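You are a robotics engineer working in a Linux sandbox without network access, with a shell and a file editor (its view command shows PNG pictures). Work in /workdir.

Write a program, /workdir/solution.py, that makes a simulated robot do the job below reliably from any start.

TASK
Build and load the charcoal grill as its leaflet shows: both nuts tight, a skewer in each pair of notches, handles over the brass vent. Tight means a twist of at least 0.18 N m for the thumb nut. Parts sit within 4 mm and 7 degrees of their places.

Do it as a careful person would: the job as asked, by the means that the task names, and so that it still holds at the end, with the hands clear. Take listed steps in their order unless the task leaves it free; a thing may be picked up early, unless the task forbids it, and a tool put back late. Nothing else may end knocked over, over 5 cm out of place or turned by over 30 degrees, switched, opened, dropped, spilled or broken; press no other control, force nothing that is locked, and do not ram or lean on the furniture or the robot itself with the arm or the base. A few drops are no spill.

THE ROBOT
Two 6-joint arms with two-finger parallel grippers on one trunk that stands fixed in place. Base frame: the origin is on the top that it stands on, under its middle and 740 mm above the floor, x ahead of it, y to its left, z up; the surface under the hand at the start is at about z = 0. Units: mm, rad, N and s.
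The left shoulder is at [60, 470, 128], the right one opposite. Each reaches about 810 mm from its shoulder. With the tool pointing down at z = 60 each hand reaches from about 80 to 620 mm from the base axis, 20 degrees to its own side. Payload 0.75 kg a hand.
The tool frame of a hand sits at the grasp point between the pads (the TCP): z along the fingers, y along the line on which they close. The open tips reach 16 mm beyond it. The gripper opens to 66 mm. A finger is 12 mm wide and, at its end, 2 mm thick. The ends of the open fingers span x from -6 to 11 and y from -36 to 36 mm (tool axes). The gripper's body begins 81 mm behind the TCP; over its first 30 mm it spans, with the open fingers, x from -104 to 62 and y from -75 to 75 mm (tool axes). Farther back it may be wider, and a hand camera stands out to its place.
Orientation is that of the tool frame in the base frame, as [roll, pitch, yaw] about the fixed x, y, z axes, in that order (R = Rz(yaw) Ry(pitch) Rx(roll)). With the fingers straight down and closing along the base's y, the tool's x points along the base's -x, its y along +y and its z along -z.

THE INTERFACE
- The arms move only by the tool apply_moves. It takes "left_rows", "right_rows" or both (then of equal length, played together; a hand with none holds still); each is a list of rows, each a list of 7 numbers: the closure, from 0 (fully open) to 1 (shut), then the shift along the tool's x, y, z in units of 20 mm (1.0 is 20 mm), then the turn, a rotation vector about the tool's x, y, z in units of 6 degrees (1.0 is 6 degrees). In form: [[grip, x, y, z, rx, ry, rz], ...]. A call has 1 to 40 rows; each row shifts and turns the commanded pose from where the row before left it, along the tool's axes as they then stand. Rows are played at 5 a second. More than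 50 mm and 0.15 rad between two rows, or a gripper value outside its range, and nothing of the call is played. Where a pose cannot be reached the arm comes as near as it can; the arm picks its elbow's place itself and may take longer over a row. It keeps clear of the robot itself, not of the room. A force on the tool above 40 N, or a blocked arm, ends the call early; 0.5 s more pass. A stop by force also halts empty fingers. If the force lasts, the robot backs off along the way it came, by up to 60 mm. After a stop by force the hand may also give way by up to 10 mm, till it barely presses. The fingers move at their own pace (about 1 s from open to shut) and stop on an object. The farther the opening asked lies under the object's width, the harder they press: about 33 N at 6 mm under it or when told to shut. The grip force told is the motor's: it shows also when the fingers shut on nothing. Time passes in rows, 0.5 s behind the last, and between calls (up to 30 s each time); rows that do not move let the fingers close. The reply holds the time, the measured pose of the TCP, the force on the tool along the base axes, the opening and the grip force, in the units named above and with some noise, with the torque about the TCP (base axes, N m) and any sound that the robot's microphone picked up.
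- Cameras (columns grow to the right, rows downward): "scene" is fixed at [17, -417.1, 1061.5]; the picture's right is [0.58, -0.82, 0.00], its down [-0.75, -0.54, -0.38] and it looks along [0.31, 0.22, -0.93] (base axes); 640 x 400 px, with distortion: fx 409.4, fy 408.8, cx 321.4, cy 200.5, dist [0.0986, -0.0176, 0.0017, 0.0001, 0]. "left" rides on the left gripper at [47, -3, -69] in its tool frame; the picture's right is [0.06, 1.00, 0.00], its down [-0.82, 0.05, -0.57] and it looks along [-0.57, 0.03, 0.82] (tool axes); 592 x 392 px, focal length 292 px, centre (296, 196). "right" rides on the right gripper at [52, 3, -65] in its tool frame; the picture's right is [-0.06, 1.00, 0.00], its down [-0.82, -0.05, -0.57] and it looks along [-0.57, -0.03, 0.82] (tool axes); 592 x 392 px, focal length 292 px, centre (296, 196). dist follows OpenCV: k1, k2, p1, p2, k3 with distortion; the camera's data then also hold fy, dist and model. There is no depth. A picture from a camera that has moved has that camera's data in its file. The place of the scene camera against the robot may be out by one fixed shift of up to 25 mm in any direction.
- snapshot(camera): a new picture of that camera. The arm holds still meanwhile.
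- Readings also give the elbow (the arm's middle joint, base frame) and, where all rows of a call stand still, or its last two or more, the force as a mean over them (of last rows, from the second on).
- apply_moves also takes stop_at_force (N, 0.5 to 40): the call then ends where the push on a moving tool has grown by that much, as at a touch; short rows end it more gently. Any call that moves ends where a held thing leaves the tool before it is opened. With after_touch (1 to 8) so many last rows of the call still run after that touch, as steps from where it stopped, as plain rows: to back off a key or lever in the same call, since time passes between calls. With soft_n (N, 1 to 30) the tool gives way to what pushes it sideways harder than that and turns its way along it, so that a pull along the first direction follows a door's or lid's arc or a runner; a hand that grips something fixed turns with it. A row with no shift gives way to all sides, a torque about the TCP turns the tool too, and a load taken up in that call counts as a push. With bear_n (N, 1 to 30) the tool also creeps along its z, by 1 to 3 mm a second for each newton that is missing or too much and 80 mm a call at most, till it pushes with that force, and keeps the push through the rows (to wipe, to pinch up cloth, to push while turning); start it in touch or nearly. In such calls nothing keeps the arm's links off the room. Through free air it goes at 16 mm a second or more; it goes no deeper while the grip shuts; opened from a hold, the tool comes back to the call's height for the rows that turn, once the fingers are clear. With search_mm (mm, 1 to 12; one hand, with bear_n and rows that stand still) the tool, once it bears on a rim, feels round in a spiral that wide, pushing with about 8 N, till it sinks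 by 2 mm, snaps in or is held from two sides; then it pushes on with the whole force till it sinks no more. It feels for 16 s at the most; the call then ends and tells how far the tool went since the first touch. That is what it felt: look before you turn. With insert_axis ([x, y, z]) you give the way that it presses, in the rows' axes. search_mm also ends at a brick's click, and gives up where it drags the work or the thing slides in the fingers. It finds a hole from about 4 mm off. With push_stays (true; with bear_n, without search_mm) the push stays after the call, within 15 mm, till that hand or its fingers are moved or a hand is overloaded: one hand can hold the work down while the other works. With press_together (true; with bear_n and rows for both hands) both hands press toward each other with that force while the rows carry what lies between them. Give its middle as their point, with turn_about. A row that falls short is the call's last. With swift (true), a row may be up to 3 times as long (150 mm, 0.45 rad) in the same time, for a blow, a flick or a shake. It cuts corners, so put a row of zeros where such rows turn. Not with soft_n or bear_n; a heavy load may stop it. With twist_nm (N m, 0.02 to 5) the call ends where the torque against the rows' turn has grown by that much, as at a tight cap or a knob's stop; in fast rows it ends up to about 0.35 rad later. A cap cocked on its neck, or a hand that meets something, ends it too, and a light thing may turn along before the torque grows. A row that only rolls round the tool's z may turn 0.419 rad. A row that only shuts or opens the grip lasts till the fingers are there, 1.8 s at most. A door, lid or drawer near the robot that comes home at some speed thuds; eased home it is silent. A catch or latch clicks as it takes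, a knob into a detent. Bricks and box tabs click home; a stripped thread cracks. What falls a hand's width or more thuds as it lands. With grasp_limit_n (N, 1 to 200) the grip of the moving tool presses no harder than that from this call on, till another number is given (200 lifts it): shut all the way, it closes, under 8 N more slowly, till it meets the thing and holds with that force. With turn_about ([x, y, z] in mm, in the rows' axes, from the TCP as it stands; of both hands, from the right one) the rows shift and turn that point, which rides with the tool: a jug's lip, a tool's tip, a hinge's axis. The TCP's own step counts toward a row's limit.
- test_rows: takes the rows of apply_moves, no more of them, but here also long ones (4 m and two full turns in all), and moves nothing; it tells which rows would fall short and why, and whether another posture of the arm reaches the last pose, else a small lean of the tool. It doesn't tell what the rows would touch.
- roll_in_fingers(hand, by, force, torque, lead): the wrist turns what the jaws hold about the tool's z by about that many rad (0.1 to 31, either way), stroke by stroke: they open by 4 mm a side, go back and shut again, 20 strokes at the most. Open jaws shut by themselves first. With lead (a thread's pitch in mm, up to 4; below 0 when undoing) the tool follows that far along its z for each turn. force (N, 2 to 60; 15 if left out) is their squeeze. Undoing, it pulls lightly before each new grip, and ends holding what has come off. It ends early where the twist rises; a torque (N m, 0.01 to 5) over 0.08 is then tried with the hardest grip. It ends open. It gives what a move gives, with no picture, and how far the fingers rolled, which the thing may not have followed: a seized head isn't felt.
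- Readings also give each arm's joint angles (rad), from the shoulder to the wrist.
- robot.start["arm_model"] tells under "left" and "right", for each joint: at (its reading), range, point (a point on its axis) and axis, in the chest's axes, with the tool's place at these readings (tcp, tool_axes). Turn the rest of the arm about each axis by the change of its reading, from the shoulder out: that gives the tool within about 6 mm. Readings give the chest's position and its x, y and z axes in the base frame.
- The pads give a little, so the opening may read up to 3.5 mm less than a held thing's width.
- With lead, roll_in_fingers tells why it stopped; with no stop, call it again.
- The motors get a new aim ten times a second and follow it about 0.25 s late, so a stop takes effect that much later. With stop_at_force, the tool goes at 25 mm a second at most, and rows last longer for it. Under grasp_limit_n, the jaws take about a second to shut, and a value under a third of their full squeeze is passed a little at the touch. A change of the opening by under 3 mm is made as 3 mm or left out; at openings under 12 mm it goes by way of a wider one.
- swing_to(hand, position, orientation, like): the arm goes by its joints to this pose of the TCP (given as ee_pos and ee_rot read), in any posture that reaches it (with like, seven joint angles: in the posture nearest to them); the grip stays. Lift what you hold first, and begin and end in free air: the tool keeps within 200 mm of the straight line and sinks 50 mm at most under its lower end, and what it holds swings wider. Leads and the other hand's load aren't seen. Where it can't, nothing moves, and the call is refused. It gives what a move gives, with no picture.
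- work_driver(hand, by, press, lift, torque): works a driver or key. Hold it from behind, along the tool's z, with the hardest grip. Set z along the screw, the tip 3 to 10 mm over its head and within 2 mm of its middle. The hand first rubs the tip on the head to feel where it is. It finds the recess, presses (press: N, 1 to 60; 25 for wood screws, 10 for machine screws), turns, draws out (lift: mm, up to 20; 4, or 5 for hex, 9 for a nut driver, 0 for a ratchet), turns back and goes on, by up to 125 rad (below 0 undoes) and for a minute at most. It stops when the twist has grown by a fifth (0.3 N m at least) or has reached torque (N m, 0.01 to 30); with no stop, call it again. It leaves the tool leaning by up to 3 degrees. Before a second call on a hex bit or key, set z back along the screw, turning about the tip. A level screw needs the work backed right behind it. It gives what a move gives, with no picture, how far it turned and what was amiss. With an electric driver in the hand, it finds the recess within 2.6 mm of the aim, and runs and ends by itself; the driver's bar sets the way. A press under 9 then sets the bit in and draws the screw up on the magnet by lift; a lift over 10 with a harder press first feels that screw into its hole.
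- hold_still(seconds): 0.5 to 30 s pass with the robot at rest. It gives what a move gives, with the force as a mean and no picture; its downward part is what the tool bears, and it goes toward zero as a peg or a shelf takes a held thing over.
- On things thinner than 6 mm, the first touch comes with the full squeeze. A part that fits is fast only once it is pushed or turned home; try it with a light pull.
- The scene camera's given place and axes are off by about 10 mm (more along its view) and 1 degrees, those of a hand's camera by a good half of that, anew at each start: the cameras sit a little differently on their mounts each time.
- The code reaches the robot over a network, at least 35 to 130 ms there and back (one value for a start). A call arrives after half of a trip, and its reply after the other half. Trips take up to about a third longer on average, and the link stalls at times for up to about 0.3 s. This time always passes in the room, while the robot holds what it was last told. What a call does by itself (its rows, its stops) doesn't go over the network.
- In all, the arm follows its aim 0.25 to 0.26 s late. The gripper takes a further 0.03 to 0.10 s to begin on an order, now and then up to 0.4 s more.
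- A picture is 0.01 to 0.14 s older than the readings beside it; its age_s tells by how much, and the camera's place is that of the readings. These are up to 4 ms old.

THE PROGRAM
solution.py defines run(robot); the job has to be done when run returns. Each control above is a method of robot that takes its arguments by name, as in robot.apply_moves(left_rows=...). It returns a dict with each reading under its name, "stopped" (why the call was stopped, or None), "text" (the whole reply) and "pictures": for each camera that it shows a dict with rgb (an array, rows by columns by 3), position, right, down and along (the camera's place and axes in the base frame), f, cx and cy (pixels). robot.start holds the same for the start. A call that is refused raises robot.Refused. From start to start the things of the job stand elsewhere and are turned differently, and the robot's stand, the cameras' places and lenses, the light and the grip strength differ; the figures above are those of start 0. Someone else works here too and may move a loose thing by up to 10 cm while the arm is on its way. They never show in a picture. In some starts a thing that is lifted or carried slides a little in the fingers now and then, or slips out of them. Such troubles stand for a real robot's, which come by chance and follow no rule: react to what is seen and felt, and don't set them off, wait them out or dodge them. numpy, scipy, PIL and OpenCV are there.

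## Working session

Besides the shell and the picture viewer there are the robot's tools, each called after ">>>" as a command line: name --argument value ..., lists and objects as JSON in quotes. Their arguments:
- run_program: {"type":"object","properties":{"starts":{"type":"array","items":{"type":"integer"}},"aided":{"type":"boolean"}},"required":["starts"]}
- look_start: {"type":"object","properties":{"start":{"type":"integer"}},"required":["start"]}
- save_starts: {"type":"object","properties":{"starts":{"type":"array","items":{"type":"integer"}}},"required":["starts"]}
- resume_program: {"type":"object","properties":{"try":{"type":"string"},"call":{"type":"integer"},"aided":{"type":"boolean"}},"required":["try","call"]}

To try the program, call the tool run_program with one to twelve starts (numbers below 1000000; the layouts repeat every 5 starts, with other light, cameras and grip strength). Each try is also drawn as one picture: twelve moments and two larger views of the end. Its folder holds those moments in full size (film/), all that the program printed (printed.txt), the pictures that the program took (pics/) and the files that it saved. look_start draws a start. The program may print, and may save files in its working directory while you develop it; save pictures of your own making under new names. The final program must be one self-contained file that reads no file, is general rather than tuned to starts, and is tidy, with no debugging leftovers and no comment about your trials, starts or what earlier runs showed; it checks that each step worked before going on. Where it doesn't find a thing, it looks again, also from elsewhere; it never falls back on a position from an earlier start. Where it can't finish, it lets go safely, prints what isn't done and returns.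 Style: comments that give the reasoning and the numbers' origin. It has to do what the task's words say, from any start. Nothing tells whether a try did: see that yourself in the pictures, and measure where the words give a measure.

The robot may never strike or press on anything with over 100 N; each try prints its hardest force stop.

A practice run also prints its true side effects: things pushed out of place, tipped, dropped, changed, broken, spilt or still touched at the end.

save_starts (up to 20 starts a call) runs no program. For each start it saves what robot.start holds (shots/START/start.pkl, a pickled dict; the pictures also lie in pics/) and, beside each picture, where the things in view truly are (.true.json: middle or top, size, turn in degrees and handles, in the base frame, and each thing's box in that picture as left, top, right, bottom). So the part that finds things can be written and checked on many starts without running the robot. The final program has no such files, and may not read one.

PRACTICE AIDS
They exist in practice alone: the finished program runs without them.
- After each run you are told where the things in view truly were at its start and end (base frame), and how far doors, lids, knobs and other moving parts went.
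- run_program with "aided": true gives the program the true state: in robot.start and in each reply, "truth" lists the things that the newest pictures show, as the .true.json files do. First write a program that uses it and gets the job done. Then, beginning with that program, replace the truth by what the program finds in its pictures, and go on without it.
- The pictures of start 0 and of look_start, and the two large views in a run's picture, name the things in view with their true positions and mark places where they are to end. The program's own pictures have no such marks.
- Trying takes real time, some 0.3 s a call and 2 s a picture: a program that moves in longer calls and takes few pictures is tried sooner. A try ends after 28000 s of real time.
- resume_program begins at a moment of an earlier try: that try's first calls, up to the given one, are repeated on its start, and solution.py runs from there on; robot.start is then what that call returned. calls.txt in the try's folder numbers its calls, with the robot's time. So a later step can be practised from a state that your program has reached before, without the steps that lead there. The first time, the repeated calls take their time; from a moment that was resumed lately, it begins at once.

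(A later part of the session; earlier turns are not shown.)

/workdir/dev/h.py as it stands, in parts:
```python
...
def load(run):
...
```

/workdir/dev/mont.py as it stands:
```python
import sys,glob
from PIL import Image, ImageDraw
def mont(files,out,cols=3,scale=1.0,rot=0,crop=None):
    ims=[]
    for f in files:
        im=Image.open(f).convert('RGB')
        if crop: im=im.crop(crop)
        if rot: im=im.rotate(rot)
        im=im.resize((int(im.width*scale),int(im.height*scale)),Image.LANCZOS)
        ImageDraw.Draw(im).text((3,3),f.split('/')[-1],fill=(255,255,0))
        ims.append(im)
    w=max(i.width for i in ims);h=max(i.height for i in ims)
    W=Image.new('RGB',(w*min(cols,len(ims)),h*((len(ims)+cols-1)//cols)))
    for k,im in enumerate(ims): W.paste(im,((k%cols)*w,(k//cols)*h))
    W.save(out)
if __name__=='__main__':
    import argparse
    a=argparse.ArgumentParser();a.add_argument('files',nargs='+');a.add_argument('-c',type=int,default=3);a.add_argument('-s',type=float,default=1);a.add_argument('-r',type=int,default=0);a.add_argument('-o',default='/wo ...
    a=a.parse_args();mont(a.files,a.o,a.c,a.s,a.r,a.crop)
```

```bash
cd /workdir && cat src/60_arm.py
```

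```text
# ---------------------------------------------------------------- moving one arm

class Trouble(Exception):
    """A step did not work out."""


@functools.lru_cache(maxsize=None)
def hand_shape(opening):
    """Fingers, slide bar, camera, bracket and wrist in the tool frame."""
    return Shape(finger_solids(opening) + [box(-25, 25, -75, 75, -115, -81), box(25, 64, -25, 25, -115, -64),
                                           box(-104, -25, -35, 35, -150, -93), box(-40, 40, -40, 40, -230, -115)], 8)


class Arm:
    """One arm, moved by where its tool truly is to be."""

    def __init__(self, robot, side):
        self.robot, self.side, self.outward = robot, side, 1 if side == "left" else -1
        reading = self.reading(robot.start)
        mount = inv(reading) @ View.stated_pose(robot.start["pictures"][side])
        self.calibration = Calibration(shift(60, 470 * self.outward, 128), mount)
        self.aim, self.aim_known = reading, False  # the commanded pose, in the readings' terms
        self.closure, self.at_ease = 0.0, True
        self.elbow_room = np.inf  # from the shoulder to a wall beside it
        self.learnt_lag = np.zeros((2, 6))  # per joint, for turning down and up
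        self.held, self.hold = None, None  # the part in the fingers and its pose in the tool frame
        self.origin = None  # where that part was taken from
        self.note(robot.start)

    def reading(self, reply):
        return pose(reply[self.side + "_ee_pos"], Rotation.from_euler("xyz", reply[self.side + "_ee_rot"]).as_matrix())

    def note(self, reply):
        self.q = self.calibration.read_joints(self.reading(reply))
        self.opening, self.angles = reply[self.side + "_opening"], reply[self.side + "_joint angles"]
        if self.held:
            self.held.T = self.tool @ self.hold

    @property
    def tool(self):
        return self.calibration.tool(self.q)

    @property
    def lost_hold(self):
        return bool(self.held) and self.opening < PARTS[self.held.kind].width / 4

    def joints_for(self, T):
        return self.calibration.joints_for(T)

    def leeway(self, q):
        """The room that a posture leaves, in mm: for the elbow before a wall's sill, and for the
        joints (50 mm to the rad) before limits that lie a little inside their ranges."""
        elbow_out = self.outward * (300 * np.sin(q[1]) + 27) * np.sin(q[0]) + 24 * abs(np.cos(q[0])) + 87
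        spare = np.minimum(q - (-2, -0.9, 0.62, -2.5, 0.3, -2.9), (2, 1.15, 2.9, 2.5, 2.1, 2.9) - q)
        return min(self.elbow_room - elbow_out, 50 * spare.min())

    def reaches(self, T, leeway=0):
        return self.leeway(self.joints_for(T)) > leeway

    def lag(self, q, ways):
        """How far the aim must lead each joint for it to reach q, turning in these ways (-1 to 1).

        Shoulder and elbow sag by 2.7 mrad per N m. Friction holds every joint back by a few
        mrad more; what these figures miss is learnt from the readings.
        """
        torques = weight_torques(q, PARTS[self.held.kind].mass if self.held else 0)
        friction = np.array([1.7, 4.5 + 1.25 * abs(torques[1]), 8, 2, 4, 2]) / 1000
        down, up = self.learnt_lag
        return ways * friction - torques * [0, 0.0027, 0.0027, 0, 0, 0] + down + (up - down) * (1 + ways) / 2

    def row(self, d=np.zeros(6)):
        return [self.closure, *(d / np.repeat((20, 6 * DEG), 3)).tolist()]

    def apply(self, rows, **options):
        """Plays rows; returns why the robot stopped early, if it did."""
        for k in range(0, len(rows), 40):
            reply = self.robot.apply_moves(**{self.side + "_rows": rows[k:k + 40]}, **options)
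            self.note(reply)
            if "arm leant on" in reply["text"] and self.leeway(self.q) > -6:
                self.elbow_room -= 8
            if reply["stopped"]:
                self.aim, self.aim_known, self.at_ease = self.reading(reply), False, False
                return reply["stopped"]
        return None

    def play(self, aims, still=0):
        """Leads the aim through these postures, in rows that keep under the limits for a row."""
        poses = [self.aim]
        for q in aims:
            start = self.calibration.read_joints(poses[-1])
            for count in itertools.count(1):
                leg = [self.calibration.read_pose(p) for p in np.linspace(start, q, count + 1)]
                if all(norm(d[:3]) < 35 and norm(d[3:]) < 0.13 for d in map(between, leg, leg[1:])):
                    break
            poses += leg[1:]
        poses += poses[-1:] * still
        self.aim, self.at_ease = poses[-1], False
        stopped = self.apply([self.row(d) for d in map(between, poses, poses[1:])])
        if self.lost_hold:
            raise Trouble(f"a {self.held.kind} slipped out of the fingers")
        if stopped:
            raise Trouble(f"the {self.side} arm was {stopped}")

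    def spin(self, to, lead=0.0, **options):
        """Turns the last joint alone to an angle, advancing by `lead` a turn; returns why it stopped early."""
        angle = to - self.calibration.read_joints(self.aim)[5]
        advance, roll = np.array([[0, 0, lead / (2 * np.pi), 0, 0, 0], [0, 0, 0, 0, 0, 1]]) * angle
        count = int(abs(angle) / 0.3) + 1
        self.aim = self.aim @ step(advance + roll)
        return self.apply([self.row(advance)] * bool(lead) + [self.row(roll / count)] * count, **options)

    def neutral_aim(self):
        """The aim at which the arm stays where it is without pushing on anything."""
        return self.calibration.read_pose(self.q + self.lag(self.q, 0))

    def reset_aim(self):
        """Sets the commanded pose outright: the robot doesn't tell it, and a sum of many rows drifts."""
        self.aim = self.neutral_aim()
        self.note(self.robot.swing_to(hand=self.side, position=self.aim[:3, 3].tolist(), like=list(self.angles),
                                      orientation=Rotation.from_matrix(self.aim[:3, :3]).as_euler("xyz").tolist()))
        self.aim_known = True

    def swing(self, postures):
        """Goes through the postures by the joints, in free air."""
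        if not self.aim_known:
            self.reset_aim()
        self.play([q + self.lag(q, np.sign(q - before)) for before, q in zip([self.q, *postures], postures)], still=2)

    def glide(self, *poses, pace=10, learn=False):
        """Moves the tool straight from pose to pose at up to `pace` mm a row; returns how far off it ends.

        The soft joints overshoot a jerk, so each leg first takes up their friction, and the last one ends slowly.
        """
        if not all(self.reaches(T, -8) for T in poses):
            raise Trouble(f"the {self.side} arm can't reach there")
        q, aims = self.q, [self.calibration.read_joints(self.aim)]
        for start, end in zip([self.tool, *poses], poses):
            way = between(start, end)
            left = length = max(norm(way[:3]), 100 * norm(way[3:]), 0.1)
            while left:
                after = max(left - pace, 0.4 * left * (end is poses[-1] and left > 0.7))
                before, q = q, self.joints_for(start @ step(way * (1 - after / length)))
                ways = np.clip((q - before) * length / (left - after) / 0.002, -1, 1)
                if left == length:
                    aims += list(np.linspace(aims[-1], before + self.lag(before, ways), 3)[1:])
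                aims.append(q + self.lag(q, ways))
                left = after
        self.play(aims[1:], still=1)
        miss = norm((self.tool - poses[-1])[:3, 3])
        if learn and self.aim_known and miss < 6:  # a greater miss comes from a touch
            share = 0.18 + 0.1 * np.outer((-1, 1), ways)
            self.learnt_lag = np.clip(self.learnt_lag + share * (q - self.q), -0.008, 0.008)
            dbg('LAG', self.side, self.held and self.held.kind, self.q, ways, self.calibration.read_joints(self.aim), length)
        dbg('   glide', (self.tool[:3, 3] - poses[-1][:3, 3]).round(1), np.degrees(between(poses[-1], self.tool)[3:]).round(1), ((q - self.q) * 1000).round(1), ways.round())
        return miss

    def settle(self, T, tolerance=0.7):
        """Comes down to T through free air, and again from above while the readings lie beside it."""
        self.glide(T, learn=True)
        for _ in range(3):
            if norm((self.tool[:3, 3] - T[:3, 3]) * (1, 1, 0.5)) > tolerance:
                self.glide(shift(z=6) @ T, T, learn=True)

    def feel_down(self, distance):
        """Goes on down after a descent, in short steps; False as soon as the tool lags behind.

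        No joint turns back meanwhile, so friction stays as it is and only a touch adds to the lag.
        """
        lag = 0
        for _ in range(round(distance / 1.5)):
            start = self.tool
            change = self.joints_for(shift(z=-1.5) @ start) - self.joints_for(start)
            self.play([self.calibration.read_joints(self.aim) + change])
            lag = max(0, lag + 1.5 + (self.tool - start)[2, 3])
            dbg('    feel', (self.tool - start)[:3, 3], round(lag, 1))
            if lag > 2:  # from 3.5 mm on a clamp tips in the fingers
                return False
        return True

    def set_fingers(self, opening, squeeze=200):
        """Works the fingers, first easing the arm so that it neither sinks nor springs aside."""
        before = self.aim
        if not self.at_ease:
            self.aim, self.at_ease = self.neutral_aim(), True
        easing = self.row(between(before, self.aim))
        self.closure = float(np.clip(1 - opening / 66, 0, 1))
        self.apply([easing, self.row(), self.row()], grasp_limit_n=squeeze)

    def wait(self, seconds):
        self.note(self.robot.hold_still(seconds=seconds))

    def twist(self):
        """Turns the nut between the fingers on a little; True if it bears the twist asked for."""
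        reply = self.robot.roll_in_fingers(hand=self.side, by=2.0, force=40, lead=PITCH, torque=TWIST)
        self.note(reply)
        self.aim, self.aim_known, self.at_ease = self.neutral_aim(), False, True
        self.set_fingers(46)
        slipping = re.search(r"slip, at about ([0-9.]+)", reply["text"])
        return "rose to the torque" in reply["text"] or bool(slipping) and float(slipping[1]) >= 0.2

    def look(self):
        view = View(self.robot.snapshot(camera=self.side)["pictures"][self.side], self.calibration)
        view.mask = view.silhouette(finger_solids(self.opening), self.calibration.tool(view.q), 4)
        return view
```

```bash
cd /workdir && cd runs/080_start103/pics && python - <<'E'
import json,glob
for f in sorted(glob.glob('*.json'),key=lambda s:int(s.split('_')[0]))[28:62]:
    if 'true' in f: continue
    j=json.load(open(f)); print(f,[round(x) for x in j['position']], j.get('time_s'))
E
cd /workdir; python dev/mont.py $(for n in 089_right 091_right 093_right 096_right 098_right 100_right 102_right 105_right 107_right 110_left 113_left 115_left; do echo runs/080_start103/pics/$n.png; done) -c 4 -s 0.65
```

```text
076_left.json [155, -60, 239] None
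078_left.json [297, 64, 212] None
080_left.json [210, -30, 310] None
083_left.json [336, 143, 196] None
085_left.json [411, 203, 219] None
089_right.json [357, -447, 276] None
091_right.json [318, -403, 315] None
093_right.json [368, -324, 295] None
096_right.json [458, -308, 240] None
098_right.json [274, -98, 330] None
100_right.json [490, -262, 268] None
102_right.json [258, -96, 318] None
105_right.json [171, -132, 302] None
107_right.json [409, -141, 284] None
110_left.json [343, 386, 305] None
113_left.json [282, 220, 291] None
115_left.json [276, 140, 212] None
117_left.json [318, 129, 288] None
119_left.json [289, 34, 274] None
122_left.json [352, 73, 242] None
127_left.json [165, 140, 179] None
129_left.json [165, 141, 162] None
133_left.json [164, 139, 224] None
137_left.json [120, -18, 218] None
147_right.json [119, -20, 193] None
149_right.json [121, -21, 174] None
154_right.json [121, -21, 237] None
157_right.json [314, -222, 242] None
159_right.json [315, -222, 184] None
167_right.json [336, -220, 156] None
170_right.json [336, -220, 194] None
173_right.json [329, -268, 300] None
176_right.json [160, -89, 309] None
181_left.json [372, 66, 179] None
```

View /workdir/v/a.png

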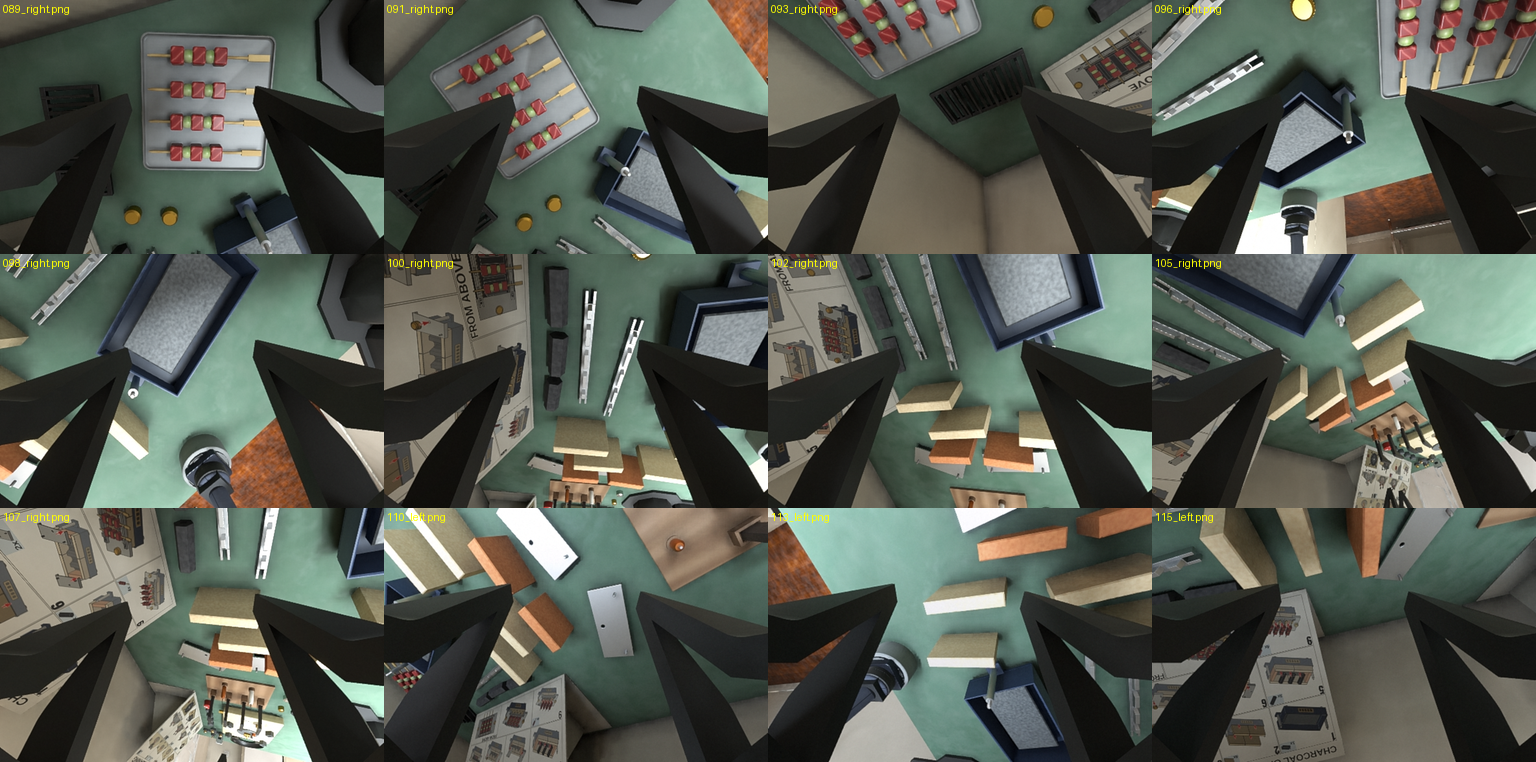

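```bash
cd /workdir; python dev/mont.py $(for n in 117_left 119_left 122_left 127_left 129_left 133_left 137_left 147_right 149_right 154_right 173_right 176_right; do echo runs/080_start103/pics/$n.png; done) -c 4 -s 0.65
```

```text
(no output)
```

View /workdir/v/a.png

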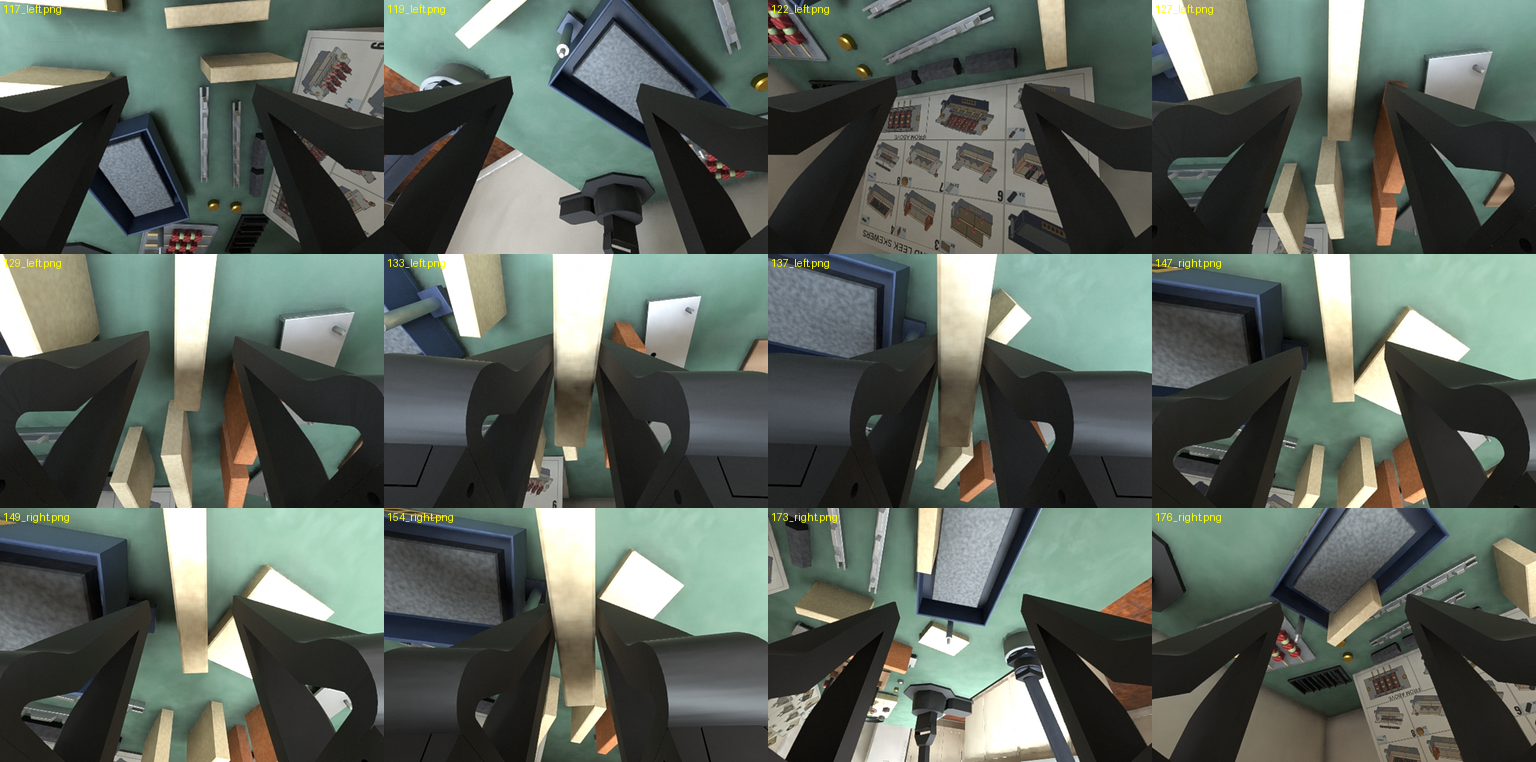

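```bash
cd /workdir && cat src/50_find.py
```

```text
# ---------------------------------------------------------------- finding things

def tints(rgb):
    """Sorts colours by their red and blue against green, which light and shade hardly change."""
    level = np.log(rgb + 4.0)
    red, blue = level[..., 0] - level[..., 1], level[..., 2] - level[..., 1]
    green = (red < -0.11) & (blue < -0.04) & (red + blue < -0.24)
    warm = (red > 0) & (red - blue > 0.2)
    return {"green": green, "grey": ~green & (red - blue < 0.3), "clay": warm | (rgb.min(-1) > 170),
            "brass": (blue < -0.45) & (red > 0) & (red < 0.45), "red": (red > 0.4) & (blue > -0.25)}


TINT = {"long brick": "clay", "short brick": "clay", "nut": "brass", "skewer": "red"}  # all else is grey


class Survey:
    """Pictures laid onto level planes: an edge agrees in all of them only at its own height."""

    CELL, BINS, LEVEL = 1.5, 12, 3.0  # mm per cell, directions of an edge, mm between planes

    def __init__(self, views, known, area):
        self.views, self.origin = views, np.array(area[::2], float)
        self.size = tuple(int(n) for n in (area[1::2] - self.origin) / self.CELL)
        self.open = [1 - np.max([v.mask] + [v.silhouette(b.shape.solids, b.T, 2) for b in known], axis=0)
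                     for v in views]
        self.edge_maps, self.tint_maps = {}, {}

    def laid(self, z):
        """Yields each view's window on the plane, its colours there and where they count."""
        cells = np.array([[self.CELL, 0, self.origin[0]], [0, self.CELL, self.origin[1]], [0, 0, z], [0, 0, 1]])
        for view, unmasked in zip(self.views, self.open):
            # Rays flatter than 35 degrees are too coarse to be of use.
            foot, radius = (view.T[:2, 3] - self.origin) / self.CELL, 1.4 * (view.T[2, 3] - z) / self.CELL
            lens = np.array([[view.f, 0, view.centre[0]], [0, view.f, view.centre[1]], [0, 0, 1]])
            H, flags = lens @ inv(view.T)[:3] @ cells, cv2.WARP_INVERSE_MAP
            valid = cv2.warpPerspective(unmasked, H, self.size, flags=flags)
            valid &= cv2.circle(np.zeros_like(valid), (int(foot[0]), int(foot[1])), max(0, int(radius)), 1, -1)
            valid = cv2.erode(valid, np.ones((5, 5), np.uint8))
            x, y, w, h = cv2.boundingRect(valid)
            if min(w, h) > 8:
                window, H = np.s_[y:y + h, x:x + w], H @ [[1, 0, x], [0, 1, y], [0, 0, 1]]
                yield window, cv2.warpPerspective(view.image, H, (w, h), flags=flags | cv2.INTER_LINEAR), valid[window]

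    def edges(self, z):
        """For each direction, the share of the views that show such an edge at height z."""
        if z not in self.edge_maps:
            total = np.zeros((self.BINS + 1, *self.size[::-1]), np.float32)
            for window, colours, valid in self.laid(z):
                root = np.sqrt(colours + 6)
                dx, dy = cv2.Sobel(root, -1, 1, 0), cv2.Sobel(root, -1, 0, 1)
                cos, sin = (cv2.transform(m, np.ones((1, 3))) for m in (dx * dx - dy * dy, 2 * dx * dy))
                power = cv2.magnitude(cos, sin) + 1e-6
                strength = np.clip(np.sqrt(power) / 4 - 0.25, 0, 1) * valid
                for k, angle in enumerate(np.arange(self.BINS) * 2 * np.pi / self.BINS):
                    aligned = cv2.addWeighted(cos, -np.cos(angle), sin, -np.sin(angle), 0) / power
                    total[k][window] += np.clip(5 * aligned - 3.6, 0, 1) * strength
                total[-1][window] += valid
            self.edge_maps[z] = (255 * total[:-1] / (total[-1] + 0.7)).astype(np.uint8)
        return self.edge_maps[z]

    def tint(self, name, z):
        """The share of the views that show this tint at height z."""
        if (name, z) not in self.tint_maps:
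            total = np.zeros((2, *self.size[::-1]), np.float32)
            for window, colours, valid in self.laid(z):
                total[0][window] += tints(colours)[name] * valid
                total[1][window] += valid
            self.tint_maps[name, z] = (255 * total[0] / (total[1] + 0.1)).astype(np.uint8)
        return self.tint_maps[name, z]

    def gather(self, maps, points):
        """For each cell, the mean of the maps at these offsets from it."""
        total, (w, h) = np.zeros(self.size[::-1], np.uint16), self.size
        for values, (x, y) in zip(maps, (points[:, :2] / self.CELL).round().astype(int)):
            if abs(x) < w and abs(y) < h:
                total[max(0, -y):h - max(0, y), max(0, -x):w - max(0, x)] += \
                    values[max(0, y):h + min(0, y), max(0, x):w + min(0, x)]
        return total.astype(np.float32) / (255 * len(points))

    def candidates(self, kind, shape, lie, count):
        """The likeliest poses of a thing that lies in this way, with their scores."""
        up = lie[2, :3]
        points, along = carry(lie, shape.points), shape.along @ lie[:3, :3].T
        left, right = shape.left @ up > 0.01, shape.right @ up > 0.01
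        outline = ((left != right) & (np.abs(along[:, 2]) < 0.1)
                   & ~shape.hides(1e4 * up, shape.points, -0.05))
        levels = (points[:, 2] / self.LEVEL).round() * self.LEVEL
        outline &= (levels[:, None] == levels[outline]).mean(1) > 0.12
        outline = np.nonzero(outline)[0]
        outline = outline[np.linspace(0, len(outline) - 1, 60).astype(int)]
        ring = np.array([(x, y, 0) for x in (-1, -0.5, 0, 0.5, 1) for y in (-1, 0, 1) if 1 in (abs(x), abs(y))])
        ring *= points.max(0) + 8

        best, yaws = np.zeros((2, *self.size[::-1]), np.float32)
        for yaw in np.arange(0, np.pi * (2 if kind == "skewer" else 1), 2.5 / shape.radius):
            bins = ((np.arctan2(along[:, 1], along[:, 0]) + yaw) / np.pi * self.BINS).round().astype(int)
            score = self.gather([self.edges(levels[i])[bins[i] % self.BINS] for i in outline],
                                carry(turn(z=yaw), points[outline]))
            if kind != "skewer":  # those lie on a tray; all else has the green table round it
                score *= 0.5 + 0.5 * self.gather([self.tint("green", 0)] * len(ring), carry(turn(z=yaw), ring))
            yaws[score > best] = yaw
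            best = np.maximum(best, score)
        best *= 0.3 + 0.7 / 255 * cv2.blur(self.tint(TINT.get(kind, "grey"), levels[outline].max()), (7, 7))
        found = []
        for _ in range(count):
            _, score, _, (x, y) = cv2.minMaxLoc(best)
            found.append((score, flat(*self.origin + self.CELL * np.array([x, y]), 0, yaws[y, x]) @ lie))
            cv2.circle(best, (x, y), 12, 0, -1)
        return found

    def tumbled(self, kind, scene, random):
        """The likeliest poses of a thing that may lie anyhow, on the table or on something.

        Random poses are scored by the edges and the tint in the space that nothing known takes up.
        The best, if unlike each other, are varied over and over while the edges are made sharper.
        """
        shape, levels = SHAPES[kind], np.arange(0, 138, self.LEVEL)
        edges = (np.array([self.edges(z) for z in levels]).transpose(3, 2, 0, 1) / np.float32(255)) ** 2
        tint = np.array([self.tint(TINT.get(kind, "grey"), z) for z in levels]).T / 255
        origin, cell, last = np.r_[self.origin, 0], np.r_[self.CELL, self.CELL, self.LEVEL], np.subtract(tint.shape, 1)
        cells = np.indices(tint.shape).reshape(3, -1).T
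        for body in scene:
            points = carry(inv(body.T), origin + cell * cells)
            near = body.shape.near(points, 2)
            taken = tuple(cells[near[body.shape.distance(points[near]) < 2]].T)
            edges[taken] = tint[taken] = 0
        pick = random.choice(np.nonzero(~shape.smooth)[0], 120)
        spokes = shape.points[pick] - shape.centre

        def at(points):
            return tuple(np.clip((points - origin) / cell + 0.5, 0, last).astype(int).T)

        def scores(middles, R):
            offsets, along = spokes @ R.transpose(0, 2, 1), (shape.along[pick] @ R.transpose(0, 2, 1)).T
            bins = (np.arctan2(along[1], along[0]) / np.pi * self.BINS).round().astype(int) % self.BINS
            upper = np.maximum(shape.left[pick] @ R[:, 2].T, shape.right[pick] @ R[:, 2].T) > 0.4
            return ((blurred[at(middles[:, None] + offsets) + (bins,)] * upper).sum(0) / (upper.sum(0) + 5)
                    * tint[at(middles[:, None] + 0.7 * offsets[:, :20])].mean(0) ** 2)

        # Lying level, on a face and on the table are each given about even odds.
        angles = random.uniform((-np.pi, -1.1, -np.pi), (np.pi, 1.1, np.pi), (60000, 3))
        angles[::2, 0], angles[:30000, 1] = (angles[::2, 0] * 2 / np.pi).round() * np.pi / 2, 0
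        R = Rotation.from_euler("xyz", angles).as_matrix()
        middles = origin + cell * last * random.normal((0.5, 0.5, 0), (0.12, 0.12, 0.6), (len(R), 3)).clip(0, 1)
        middles[:, 2] -= (R[:, 2] @ spokes.T).min(1)
        half = shape.high - shape.centre
        stride = np.r_[2, 1, 1, 1 / np.sqrt(half @ half - half ** 2)]
        for blur in (5, 3, 2, 1):
            blurred = ndimage.uniform_filter(ndimage.maximum_filter(edges, (blur, blur, 1, 1)), (blur, blur, 1, 1))
            for _ in range(4):
                score = np.concatenate([scores(middles[k:k + 5000], R[k:k + 5000]) for k in range(0, len(R), 5000)])
                traits = np.c_[middles, np.abs(R.reshape(-1, 9)) * shape.radius / 2]
                best, left = [], np.argsort(-score)[:6000]
                while len(left) and len(best) < 30 * blur:
                    best.append(left[0])
                    left = left[norm(traits[left] - traits[left[0]], axis=1) > 14]
                middles, R = middles[best * 50], R[best * 50]
                steps = random.normal(0, blur * stride, (len(R), 6)) * np.linspace(0, 2, 50).repeat(len(best))[:, None]
                middles = middles + np.einsum("nij,nj->ni", R, steps[:, :3])
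                R = R @ Rotation.from_rotvec(steps[:, 3:]).as_matrix()
        return [pose(middles[k], R[k]) @ shift(*-shape.centre) for k in range(len(best))]

    def leaflet(self):
        """The leaflet's pose, from the notch that it cuts out of the table's green."""
        green, y = self.tint("green", 0), np.linspace(-204, 204, 24)
        inside = np.array([(4, v) for v in y] + [(x, s * 204) for x in (10, 20, 30, 40) for s in (-1, 1)])
        outside = np.array([(-4, v) for v in y] + [(x, s * 218) for x in (0, 5, 10, 15) for s in (-1, 1)])
        options = []
        for yaw in np.arange(-20, 20, 0.8) * DEG:
            R = turn(z=yaw)[:2, :2]
            contrast = self.gather([green] * 32, outside @ R.T) - self.gather([green] * 32, inside @ R.T)
            _, score, _, cell = cv2.minMaxLoc(contrast)
            options.append((score, *self.origin + self.CELL * np.array(cell), 0, yaw))
        score, *place = max(options)
        return [Body("leaflet", flat(*place))] if score > 0.4 else []

    def walls(self):
        """A wall may stand wherever the table is seen to end, ahead and on the right."""
        green = cv2.morphologyEx((self.tint("green", 0) > 128).astype(np.uint8), cv2.MORPH_OPEN, np.ones((7, 7)))
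        rim = cv2.convexHull(cv2.findNonZero(green))[:, 0] * self.CELL + self.origin
        middle, walls = (rim.min(0) + rim.max(0)) / 2, []
        for side in (0, -90):
            reach, yaw = min((((rim - middle) @ turn(z=yaw)[:2, 0]).max(), yaw)
                             for yaw in (side + np.arange(-8, 8, 0.25)) * DEG)
            walls.append(Body("wall", flat(*middle, 0, yaw) @ shift(x=reach)))
        return walls

    def room(self):
        return self.leaflet() + self.walls()


def colours(views, scene, body, points):
    """The colours that the views show at these points of the body, where nothing hides them."""
    found, points = [], carry(body.T, points)
    for view in views:
        uv = view.project(points)
        shown = view.clear(uv) & (carry(inv(view.T), points)[:, 2] > 25)
        for other in {body, *scene}:
            shown &= ~other.shape.hides(carry(inv(other.T), view.T[:3, 3]), carry(inv(other.T), points), -0.05)
        found.extend(view.image[tuple(uv[shown].round().astype(int).T[::-1])])
    return np.array(found).reshape(-1, 3)


def gap(shape, T, body):
    """A lower bound on the distance between a shape at pose T and a body, up to 30 mm."""
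    least, M = 30.0, inv(body.T) @ T
    centre = carry(M, shape.centre)
    if norm(centre - centre.clip(body.shape.low, body.shape.high)) < shape.radius + least:
        for points, other in ((carry(M, shape.points), body.shape), (carry(inv(M), body.shape.points), shape)):
            near = points[other.near(points, 30)]
            if len(near):
                least = min(least, other.distance(near).min())
    return least


def has_room(body, scene):
    return all(gap(body.shape, body.T, other) > -3 for other in scene)


# Tall and telling things come first, so that they are masked while the others are sought.
SEARCH_ORDER = ("case", "long brick", "short brick", "nut", "skewer", "clamp", "rest", "grate", "log")


def discover(views, scene, wanted, area):
    """Bodies for as many of the wanted kinds as the views show in the area."""
    known, missing = list(scene), list(wanted)
    # What is missed at first often shows in a second round, with all else masked.
    for kind in SEARCH_ORDER * (2 if len(wanted) > 1 else 1):
        if kind not in missing:
            continue
        options, lie = [], shift(z=TRAY * (kind == "skewer"))
        for score, T in Survey(views, known, area).candidates(kind, SHAPES[kind], lie, missing.count(kind) + 4):
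            body = Body(kind, T)
            if score > 0.1 and has_room(body, known):
                share = refit(views, known, body, ROUGHLY, [], [COARSE_TO_FINE])
                if 0.4 < share < 0.7:
                    share = refit(views, known, body, ROUGHLY, [T @ turn(z=np.pi), *beside(T, 6)], [COARSE_TO_FINE])
                if kind == "nut" and share < 0.8:
                    share = refit(views, known, body, TUMBLED, [body.T @ P for P in FALLEN_NUT], [WIDE_SEARCH])
                options.append((share, score, body))
        dbg(kind, [(round(float(a), 2), round(b, 2)) for a, b, c in options])
        for share, score, body in sorted(options, key=lambda o: -o[0] ** 3 * o[1]):
            needed = 0.8 if kind == "nut" and score < 0.18 else 0.6  # so small a thing fits by chance
            if kind in missing and share > needed and has_room(body, known):
                known.append(body)
                missing.remove(kind)
    return known[len(scene):]


def discover_fallen(views, scene, unmasked, kind, near, random):
    """A body, in a list, for a part that has fallen near this point, maybe onto the unmasked things."""
    area = np.repeat(near[:2], 2) + (70 + SHAPES[kind].radius) * np.array([-1, 1, -1, 1])
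    best, found, middle = 0.65, [], shift(*SHAPES[kind].centre)
    for T in Survey(views, [b for b in scene if b not in unmasked], area).tumbled(kind, scene, random):
        body = Body(kind, T, middle)
        share = refit(views, scene, body, TUMBLED, map(body.moved, np.pi * np.eye(6)[3:]), [COARSE_TO_FINE])
        if share > best and has_room(body, scene) and carry(body.T, body.shape.corners)[:, 2].min() > -4:
            alike = [body.moved((0, 0, 0, roll * DEG, 0, 0)) for roll in range(0, 360, ROLLS_ALIKE.get(kind, 360))]
            best, found = share, [Body(kind, max(alike, key=lambda P: P[2, 2]))]
    dbg('fallen', kind, best, [(carry(b.T, b.shape.centre), b.T[2, :3] * 100) for b in found])
    return found
```

```bash
cd /workdir && cat src/40_view.py; sed -n 1,40p dev/fake.py
```

```text
# ---------------------------------------------------------------- measuring in pictures

FIXED = np.array([1e-3] * 3 + [1e-6] * 3)
RESTING = np.array([20, 20, 0.02, 2e-4, 2e-4, 0.3])  # free to slide and turn on its support
ROUGHLY = np.array([20, 20, 2, 0.002, 0.002, 0.3])  # likewise, with the support's height in doubt
TUMBLED = np.repeat((3, 0.1), 3)


class Body:
    """One thing and where it is believed to be; a fit turns it about its pivot."""

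    confirmed = False  # it seemed to be gone, but was found again in the same place

    def __init__(self, kind, T, pivot=np.eye(4), shape=None):
        self.kind, self.shape, self.T, self.pivot = kind, shape or SHAPES[kind], T, pivot

    @property
    def toppled(self):
        """Whether it lies on its side or on its head; only a nut can also be taken so from off the table."""
        return self.T[2, 2] < 0.5 and (carry(self.T, self.shape.centre)[2] < 20 or self.kind == "nut")

    @property
    def with_room(self):
        """The space that has to be free for the hands to get at it."""
        return Body("room for hands", self.T) if self.toppled and "brick" in self.kind else self

    def moved(self, d):
        return self.T @ self.pivot @ step(d) @ inv(self.pivot)


class View:
    """A hand camera's picture with the camera's pose T."""

    def __init__(self, picture, calibration):
        self.rgb, self.f = np.asarray(picture["rgb"]), picture["f"]
        self.centre = np.array([picture["cx"] - 0.5, picture["cy"]])  # in array indices
        self.calibration = calibration
        self.q = calibration.read_joints(self.stated_pose(picture) @ inv(calibration.mount))
        self.T = calibration.camera(self.q)
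        self.image = cv2.GaussianBlur(self.rgb.astype(np.float32), (0, 0), 0.7)
        self.mask = np.zeros(self.rgb.shape[:2], np.uint8)

    @staticmethod
    def stated_pose(picture):
        u, _, vt = np.linalg.svd(np.c_[picture["right"], picture["down"], picture["along"]])
        return pose(picture["position"], u @ vt)

    def pixels(self, seen):
        return seen[..., :2] / np.maximum(seen[..., 2:], 1) * self.f + self.centre

    def project(self, points):
        return self.pixels(carry(inv(self.T), points))

    def clear(self, uv, border=3, mask=None):
        """Which pixels lie in the picture and are not masked."""
        mask = self.mask if mask is None else mask
        ok = ((uv > border) & (uv < np.array(mask.shape[::-1]) - 1 - border)).all(-1)
        column, row = uv[ok].round().astype(int).T
        ok[ok] = mask[row, column] == 0
        return ok

    def silhouette(self, solids, T, grow):
        mask = np.zeros_like(self.mask)
        for corners in solids:
            seen = carry(inv(self.T) @ T, corners)
            ahead, behind = seen[seen[:, 2] > 5], seen[seen[:, 2] <= 5]
            if len(ahead):
                cuts = [a + (b - a) * (a[2] - 5) / (a[2] - b[2]) for a in ahead for b in behind]
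                outline = self.pixels(np.vstack([ahead, *cuts])).round().astype(np.int32)
                cv2.fillConvexPoly(mask, cv2.convexHull(outline), 1)
        return cv2.dilate(mask, np.ones((2 * grow + 1,) * 2, np.uint8))

    def visible(self, body, scene):
        """Indices of the body's edge points that this picture should show."""
        shape, eye = body.shape, carry(inv(body.T), self.T[:3, 3])
        rays = unit(shape.points - eye)
        left, right = (rays * shape.left).sum(1) < 0, (rays * shape.right).sum(1) < 0
        seen = carry(inv(self.T) @ body.T, shape.points)
        i = np.nonzero(np.where(shape.smooth, left != right, left | right) & (seen[:, 2] > 25)
                       & (np.abs((rays * shape.along).sum(1)) < 0.97) & self.clear(self.pixels(seen)))[0]
        if len(i):
            i = i[~shape.hides(eye, shape.points[i], -0.05)]
        for other in scene:
            if len(i) and other is not body:
                back = inv(other.T)
                i = i[~other.shape.hides(carry(back, self.T[:3, 3]), carry(back @ body.T, shape.points[i]), 0.3)]
        return i


class Edges:
    """What a picture shows across a body's expected edges, to `reach` pixels either side."""

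    def __init__(self, view, body, index, reach):
        self.reach, self.index = reach, index
        M = inv(view.T) @ body.T
        points = body.shape.points[index]
        seen = carry(M, points)
        uv = view.pixels(seen)
        along = unit(view.pixels(carry(M, points + 0.2 * body.shape.along[index])) - uv)
        across = np.c_[-along[:, 1], along[:, 0]]

        # Contrast in half-pixel steps, averaged over three lines side by side.
        line = uv[:, None] + 0.5 * np.arange(-2 * reach - 1, 2 * reach + 2)[:, None] * across[:, None]
        colour = sum(cv2.remap(view.image, (line + k * along[:, None]).astype(np.float32), None,
                               cv2.INTER_LINEAR, borderMode=cv2.BORDER_REPLICATE) for k in (-1.5, 0, 1.5)) / 3
        change = norm(colour[:, 2:] - colour[:, :-2], axis=2) * view.clear(line[:, 1:-1], 1)
        # Dividing by the root of the brightness evens out dark and bright parts.
        self.contrast = 4.6 * change / np.sqrt(colour[:, 1:-1].mean(2) + 6)

        # Peaks above the grain, placed to a fraction of a pixel by a parabola.
        a, b, c = change[:, :-2], change[:, 1:-1], change[:, 2:]
        peak = (b >= a) & (b > c) & (a > 0) & (c > 0) & (self.contrast[:, 1:-1] > 2.5)
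        place = np.arange(1, 4 * reach) + 0.5 * (a - c) / np.minimum(a - 2 * b + c, -1e-6)
        self.offsets = np.where(peak, place / 2 - reach, 0)
        self.strength = peak * np.minimum(self.contrast[:, 1:-1] / 15, 1)

        # How far each point moves across its edge per step of the body or of the camera.
        slope = np.c_[across, -(across * seen[:, :2]).sum(1) / seen[:, 2]] * view.f / seen[:, 2:]
        self.by_camera = -np.c_[slope, np.cross(seen, slope)]
        slope = slope @ M[:3, :3]
        self.by_body = np.c_[slope, np.cross(points - body.pivot[:3, 3], slope)]

    def match(self, expected, width):
        """Each point's best peak near the expected offset, and a weight for it."""
        weights = self.strength / (1 + ((self.offsets.T - expected).T / width) ** 2) ** 2
        rows, best = np.arange(len(weights)), weights.argmax(1)
        return self.offsets[rows, best], weights[rows, best]


COARSE_TO_FINE = ((7, 3.0), (4, 1.5), (3, 0.7))  # search reach and match width in pixels
WIDE_SEARCH = ((16, 8.0), *COARSE_TO_FINE)
STEADY = np.array([0.3] * 3 + [0.001] * 3)  # what a calibrated camera pose may still be off by


def fit(views, scene, free, landmarks=(), calibrations=(), slack=STEADY, stages=COARSE_TO_FINE):
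    """Adjusts poses till the bodies' edges lie on those in the pictures.

    `free` maps a body to how far it may be off, in its own axes. Landmarks stay put and
    steady the cameras, each of which may differ by `slack` from its calibrated pose. The
    calibrations given are refined along with the bodies.
    """
    spreads = [*free.values(), *[c.SPREAD for c in calibrations]]
    ends = np.cumsum([0] + [len(s) for s in spreads])
    slot = {item: slice(a, b) for item, a, b in zip([*free, *calibrations], ends, ends[1:])}
    stiffness = 1 / np.concatenate([[], *spreads]) ** 2
    anchors = {item: item.T for item in [*free, *views]}
    shown = [[(b, view.visible(b, scene)) for b in [*free, *landmarks]] for view in views]
    for reach, width in stages:
        drift = np.concatenate([[], *[between(anchors[b] @ b.pivot, b.T @ b.pivot) for b in free],
                                *[c.errors for c in calibrations]])
        terms = []
        for view, bodies in zip(views, shown):
            # Each view's unknowns are the shared ones followed by its own camera step.
            tie = np.c_[np.zeros((6, ends[-1])), np.eye(6)]
            if view.calibration in calibrations:
                tie[:, slot[view.calibration]] = -view.calibration.camera_slopes(view.q)
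                anchors[view] = view.calibration.camera(view.q)
            terms.append((tie / slack[:, None], between(view.T, anchors[view]) / slack,
                          [(b, Edges(view, b, i, reach)) for b, i in bodies if len(i)]))
        shared, own = np.zeros(ends[-1]), np.zeros((len(views), 6))
        for _ in range(5):
            H, g, blocks = np.diag(stiffness), -stiffness * drift, []
            for (tie, gap, seen), camera_step in zip(terms, own):
                A, b = tie.T @ tie, tie.T @ gap
                for body, edges in seen:
                    columns, J = np.arange(ends[-1], ends[-1] + 6), edges.by_camera
                    if body in free:
                        columns, J = np.r_[slot[body], columns], np.c_[edges.by_body, J]
                    offsets, weights = edges.match(J @ np.r_[shared, camera_step][columns], width)
                    A[np.ix_(columns, columns)] += J.T * weights @ J
                    b[columns] += J.T @ (weights * offsets)
                block = np.linalg.solve(A[-6:, -6:], np.c_[A[-6:, :-6], b[-6:]])
                H += A[:-6, :-6] - A[:-6, -6:] @ block[:, :-1]
                g += b[:-6] - A[:-6, -6:] @ block[:, -1]
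                blocks.append(block)
            shared = np.linalg.solve(H, g)
            own = [block[:, -1] - block[:, :-1] @ shared for block in blocks]
        for view, camera_step in zip(views, own):
            view.T = view.T @ step(camera_step)
        for body in free:
            body.T = body.moved(shared[slot[body]])
        for calibration in calibrations:
            calibration.errors = calibration.errors + shared[slot[calibration]]


def support(views, scene, body):
    """The share of the body's expected edges that the pictures show, and how many points were expected.

    A thing that has moved lengthwise still fits along most of its length, so the worst
    sixth of it makes up half of the result.
    """
    found, place = [], []
    for view in views:
        index = view.visible(body, scene)
        if len(index):
            found.extend(Edges(view, body, index, 3).match(0, 1.5)[1] > 0.17)
            place.extend(body.shape.points[index, 0])
    if not found:
        return 0.0, 0
    share, sixths = np.mean(found), np.linspace(body.shape.low[0], body.shape.high[0], 7)
    hits, expected = (np.histogram(place, sixths, weights=w)[0] for w in (np.array(found, float), None))
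    return (share + ((hits + 10 * share) / (expected + 10)).min()) / 2, len(found)


def refit(views, scene, body, spread, guesses=(), searches=(COARSE_TO_FINE, WIDE_SEARCH)):
    """Fits one body, and again more widely and from other guesses while its support is poor; returns that support."""
    results = []
    for guess, stages in itertools.product([body.T, *guesses], searches):
        body.T = guess
        fit(views, scene, {body: spread}, slack=FIXED, stages=stages)
        share = support(views, scene, body)[0]
        results.append((share + 0.1 * (not results), share, body.T))  # a later try must do clearly better
        if share > 0.85:
            break
    _, share, body.T = max(results, key=lambda result: result[0])
    return share


def beside(T, *distances):
    """Poses at these distances from T along its own x and y."""
    return [T @ shift(d * x, d * y) for d in distances for x, y in ((0, 1), (0, -1), (1, 0), (-1, 0))]


def calibrate_by_features(views, calibrations):
    """A first calibration that needs no known thing: rays to matching spots must meet."""
    sift, features = cv2.SIFT_create(500, contrastThreshold=0.02), []
    for view in views:
        spots, codes = sift.detectAndCompute(cv2.convertScaleAbs(16 * np.sqrt(view.image.mean(2))), 1 - view.mask)
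        if len(spots) > 1:
            uv = np.array([s.pt for s in spots])
            rays = unit(np.c_[(uv - view.centre) / view.f, np.ones(len(uv))])
            features.append((views.index(view), rays, np.sqrt(codes / codes.sum(1, keepdims=True))))
    pairs = []
    for (a, rays_a, codes_a), (b, rays_b, codes_b) in itertools.combinations(features, 2):
        unlike = 1 - codes_a @ codes_b.T
        best, ranked = unlike.argmin(1), np.partition(unlike, 1, axis=1)
        good = (ranked[:, 0] < 0.55 * ranked[:, 1]) & (unlike.argmin(0)[best] == np.arange(len(best)))
        pairs += [[a, b, *rays_a[k], *rays_b[best[k]]] for k in np.nonzero(good)[0]]
    pairs = np.array(pairs).reshape(-1, 8)
    first, second = pairs[:, :2].astype(int).T

    def misses(errors):
        change = dict(zip(calibrations, errors.reshape(len(calibrations), -1)))
        T = np.array([v.calibration.camera(v.q, change[v.calibration]) for v in views])
        ray_a = np.einsum("nij,nj->ni", T[first, :3, :3], pairs[:, 2:5])
        ray_b = np.einsum("nij,nj->ni", T[second, :3, :3], pairs[:, 5:8])
        baseline = T[second, :3, 3] - T[first, :3, 3]
        plane_a, plane_b = np.cross(baseline, ray_a), np.cross(baseline, ray_b)
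        return views[0].f * (plane_a * ray_b).sum(1) / np.sqrt((plane_a ** 2 + plane_b ** 2).sum(1) + 1e-9)

    spread = np.tile(Calibration.SPREAD, len(calibrations))
    x = np.zeros(len(spread))
    for width in (30, 20, 10, 5, 3, 2, 1.5, 1, 1, 1):
        miss = misses(x * spread)
        if width in (30, 5, 1.5):
            J = np.array([(misses((x + 0.01 * d) * spread) - miss) / 0.01 for d in np.eye(len(x))]).T
        weights = 1 / (width + miss ** 2 / width) ** 2
        x -= np.linalg.solve(J.T * weights @ J + np.eye(len(x)), J.T @ (weights * miss) + x)
    for calibration, change in zip(calibrations, (x * spread).reshape(len(calibrations), -1)):
        calibration.errors = calibration.errors + change
    for view in views:
        view.T = view.calibration.camera(view.q)
"""Planning check with a perfect robot and no pictures."""
from h import *
import traceback,copy
W=pickle.load(open('/workdir/dev/worlds.pkl','rb'))
class Fake:
    class Refused(Exception): pass
    def __init__(s):
        s.start=pickle.load(open('/workdir/shots/0/start.pkl','rb'));s.T={h:reading(s.start,h) for h in('left','right')};s.o={'left':66,'right':66};s.rows=0;s.kind=None
    def reply(s):
        o=dict(stopped=None,text='')
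        for h in s.T:
            o[h+'_ee_pos']=s.T[h][:3,3];o[h+'_ee_rot']=Rotation.from_matrix(s.T[h][:3,:3]).as_euler('xyz');o[h+'_opening']=s.o[h];o[h+"_joint angles"]=[0]*7;o[h+'_ft_force']=o[h+'_wrist_torque']=[0,0,0]
        return o
    def apply_moves(s,**kw):
        for h in s.T:
            for r in kw.get(h+'_rows',[]):
                s.T[h]=s.T[h]@step(np.r_[np.array(r[1:4])*20,np.array(r[4:])*6*DEG]);s.rows+=1
                s.o[h]=PARTS[s.kind].width-.7 if r[0]==1 else 66*(1-r[0])
        s.rows+=3
        return s.reply()
    def swing_to(s,hand,position,orientation,like=None):
        s.T[hand]=pose(position,Rotation.from_euler('xyz',orientation).as_matrix());return s.reply()
class V:
    T=np.eye(4)
    def visible(s,*a): return []
Arm.lag=lambda s,q,w:np.zeros(6);Arm.look=lambda s:V()
sol.fit=lambda *a,**k:0;sol.support=lambda *a:(1,100)
LOG=[];sol.dbg=lambda *a:LOG.append(a)
def make(st,seed=0):
    w=copy.deepcopy(W[st]);r=Fake();job=Job(r);rng=np.random.default_rng(seed)
    job.loose=[Body(*b) for b in w['B']];job.room=[Body(*b) for b in w['room']]
    if len(job.loose)<21: job.loose.append(Body('skewer',shift(y=-47)@min((b.T for b in job.loose if b.kind=='skewer'),key=lambda T:T[1,3])))
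    for a in(job.left,job.right):
        a.calibration.errors=w['C'][a.side].errors if not seed else W[20+seed%5]['C'][a.side].errors*rng.choice([-1,1],24)
    job.right.elbow_room=-carry(inv(job.room[-1].T)@job.right.calibration.shoulder,job.right.calibration.errors[6:9])[0]
    job.right.elbow_room=float(os.environ.get("ROOM",np.clip(ELBOW_ROOM,job.right.elbow_room-12,job.right.elbow_room)))
    job.case=job.loose.pop(0);job.built.append(job.case)
    if seed:
        for _ in range(3):
            b=job.loose[rng.integers(20)]
```

>>> save_starts --starts '[100,101,102,103,104,105,106,107,108,109]'

```text
shots/100: start.pkl, pics/000_scene.true.json, pics/000_right.true.json, pics/000_left.true.json
shots/101: start.pkl, pics/000_scene.true.json, pics/000_right.true.json, pics/000_left.true.json
shots/102: start.pkl, pics/000_scene.true.json, pics/000_right.true.json, pics/000_left.true.json
shots/103: start.pkl, pics/000_scene.true.json, pics/000_right.true.json, pics/000_left.true.json
shots/104: start.pkl, pics/000_scene.true.json, pics/000_right.true.json, pics/000_left.true.json
shots/105: start.pkl, pics/000_scene.true.json, pics/000_right.true.json, pics/000_left.true.json
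shots/106: start.pkl, pics/000_scene.true.json, pics/000_right.true.json, pics/000_left.true.json
shots/107: start.pkl, pics/000_scene.true.json, pics/000_right.true.json, pics/000_left.true.json
shots/108: start.pkl, pics/000_scene.true.json, pics/000_right.true.json, pics/000_left.true.json
shots/109: start.pkl, pics/000_scene.true.json, pics/000_right.true.json, pics/000_left.true.json
```

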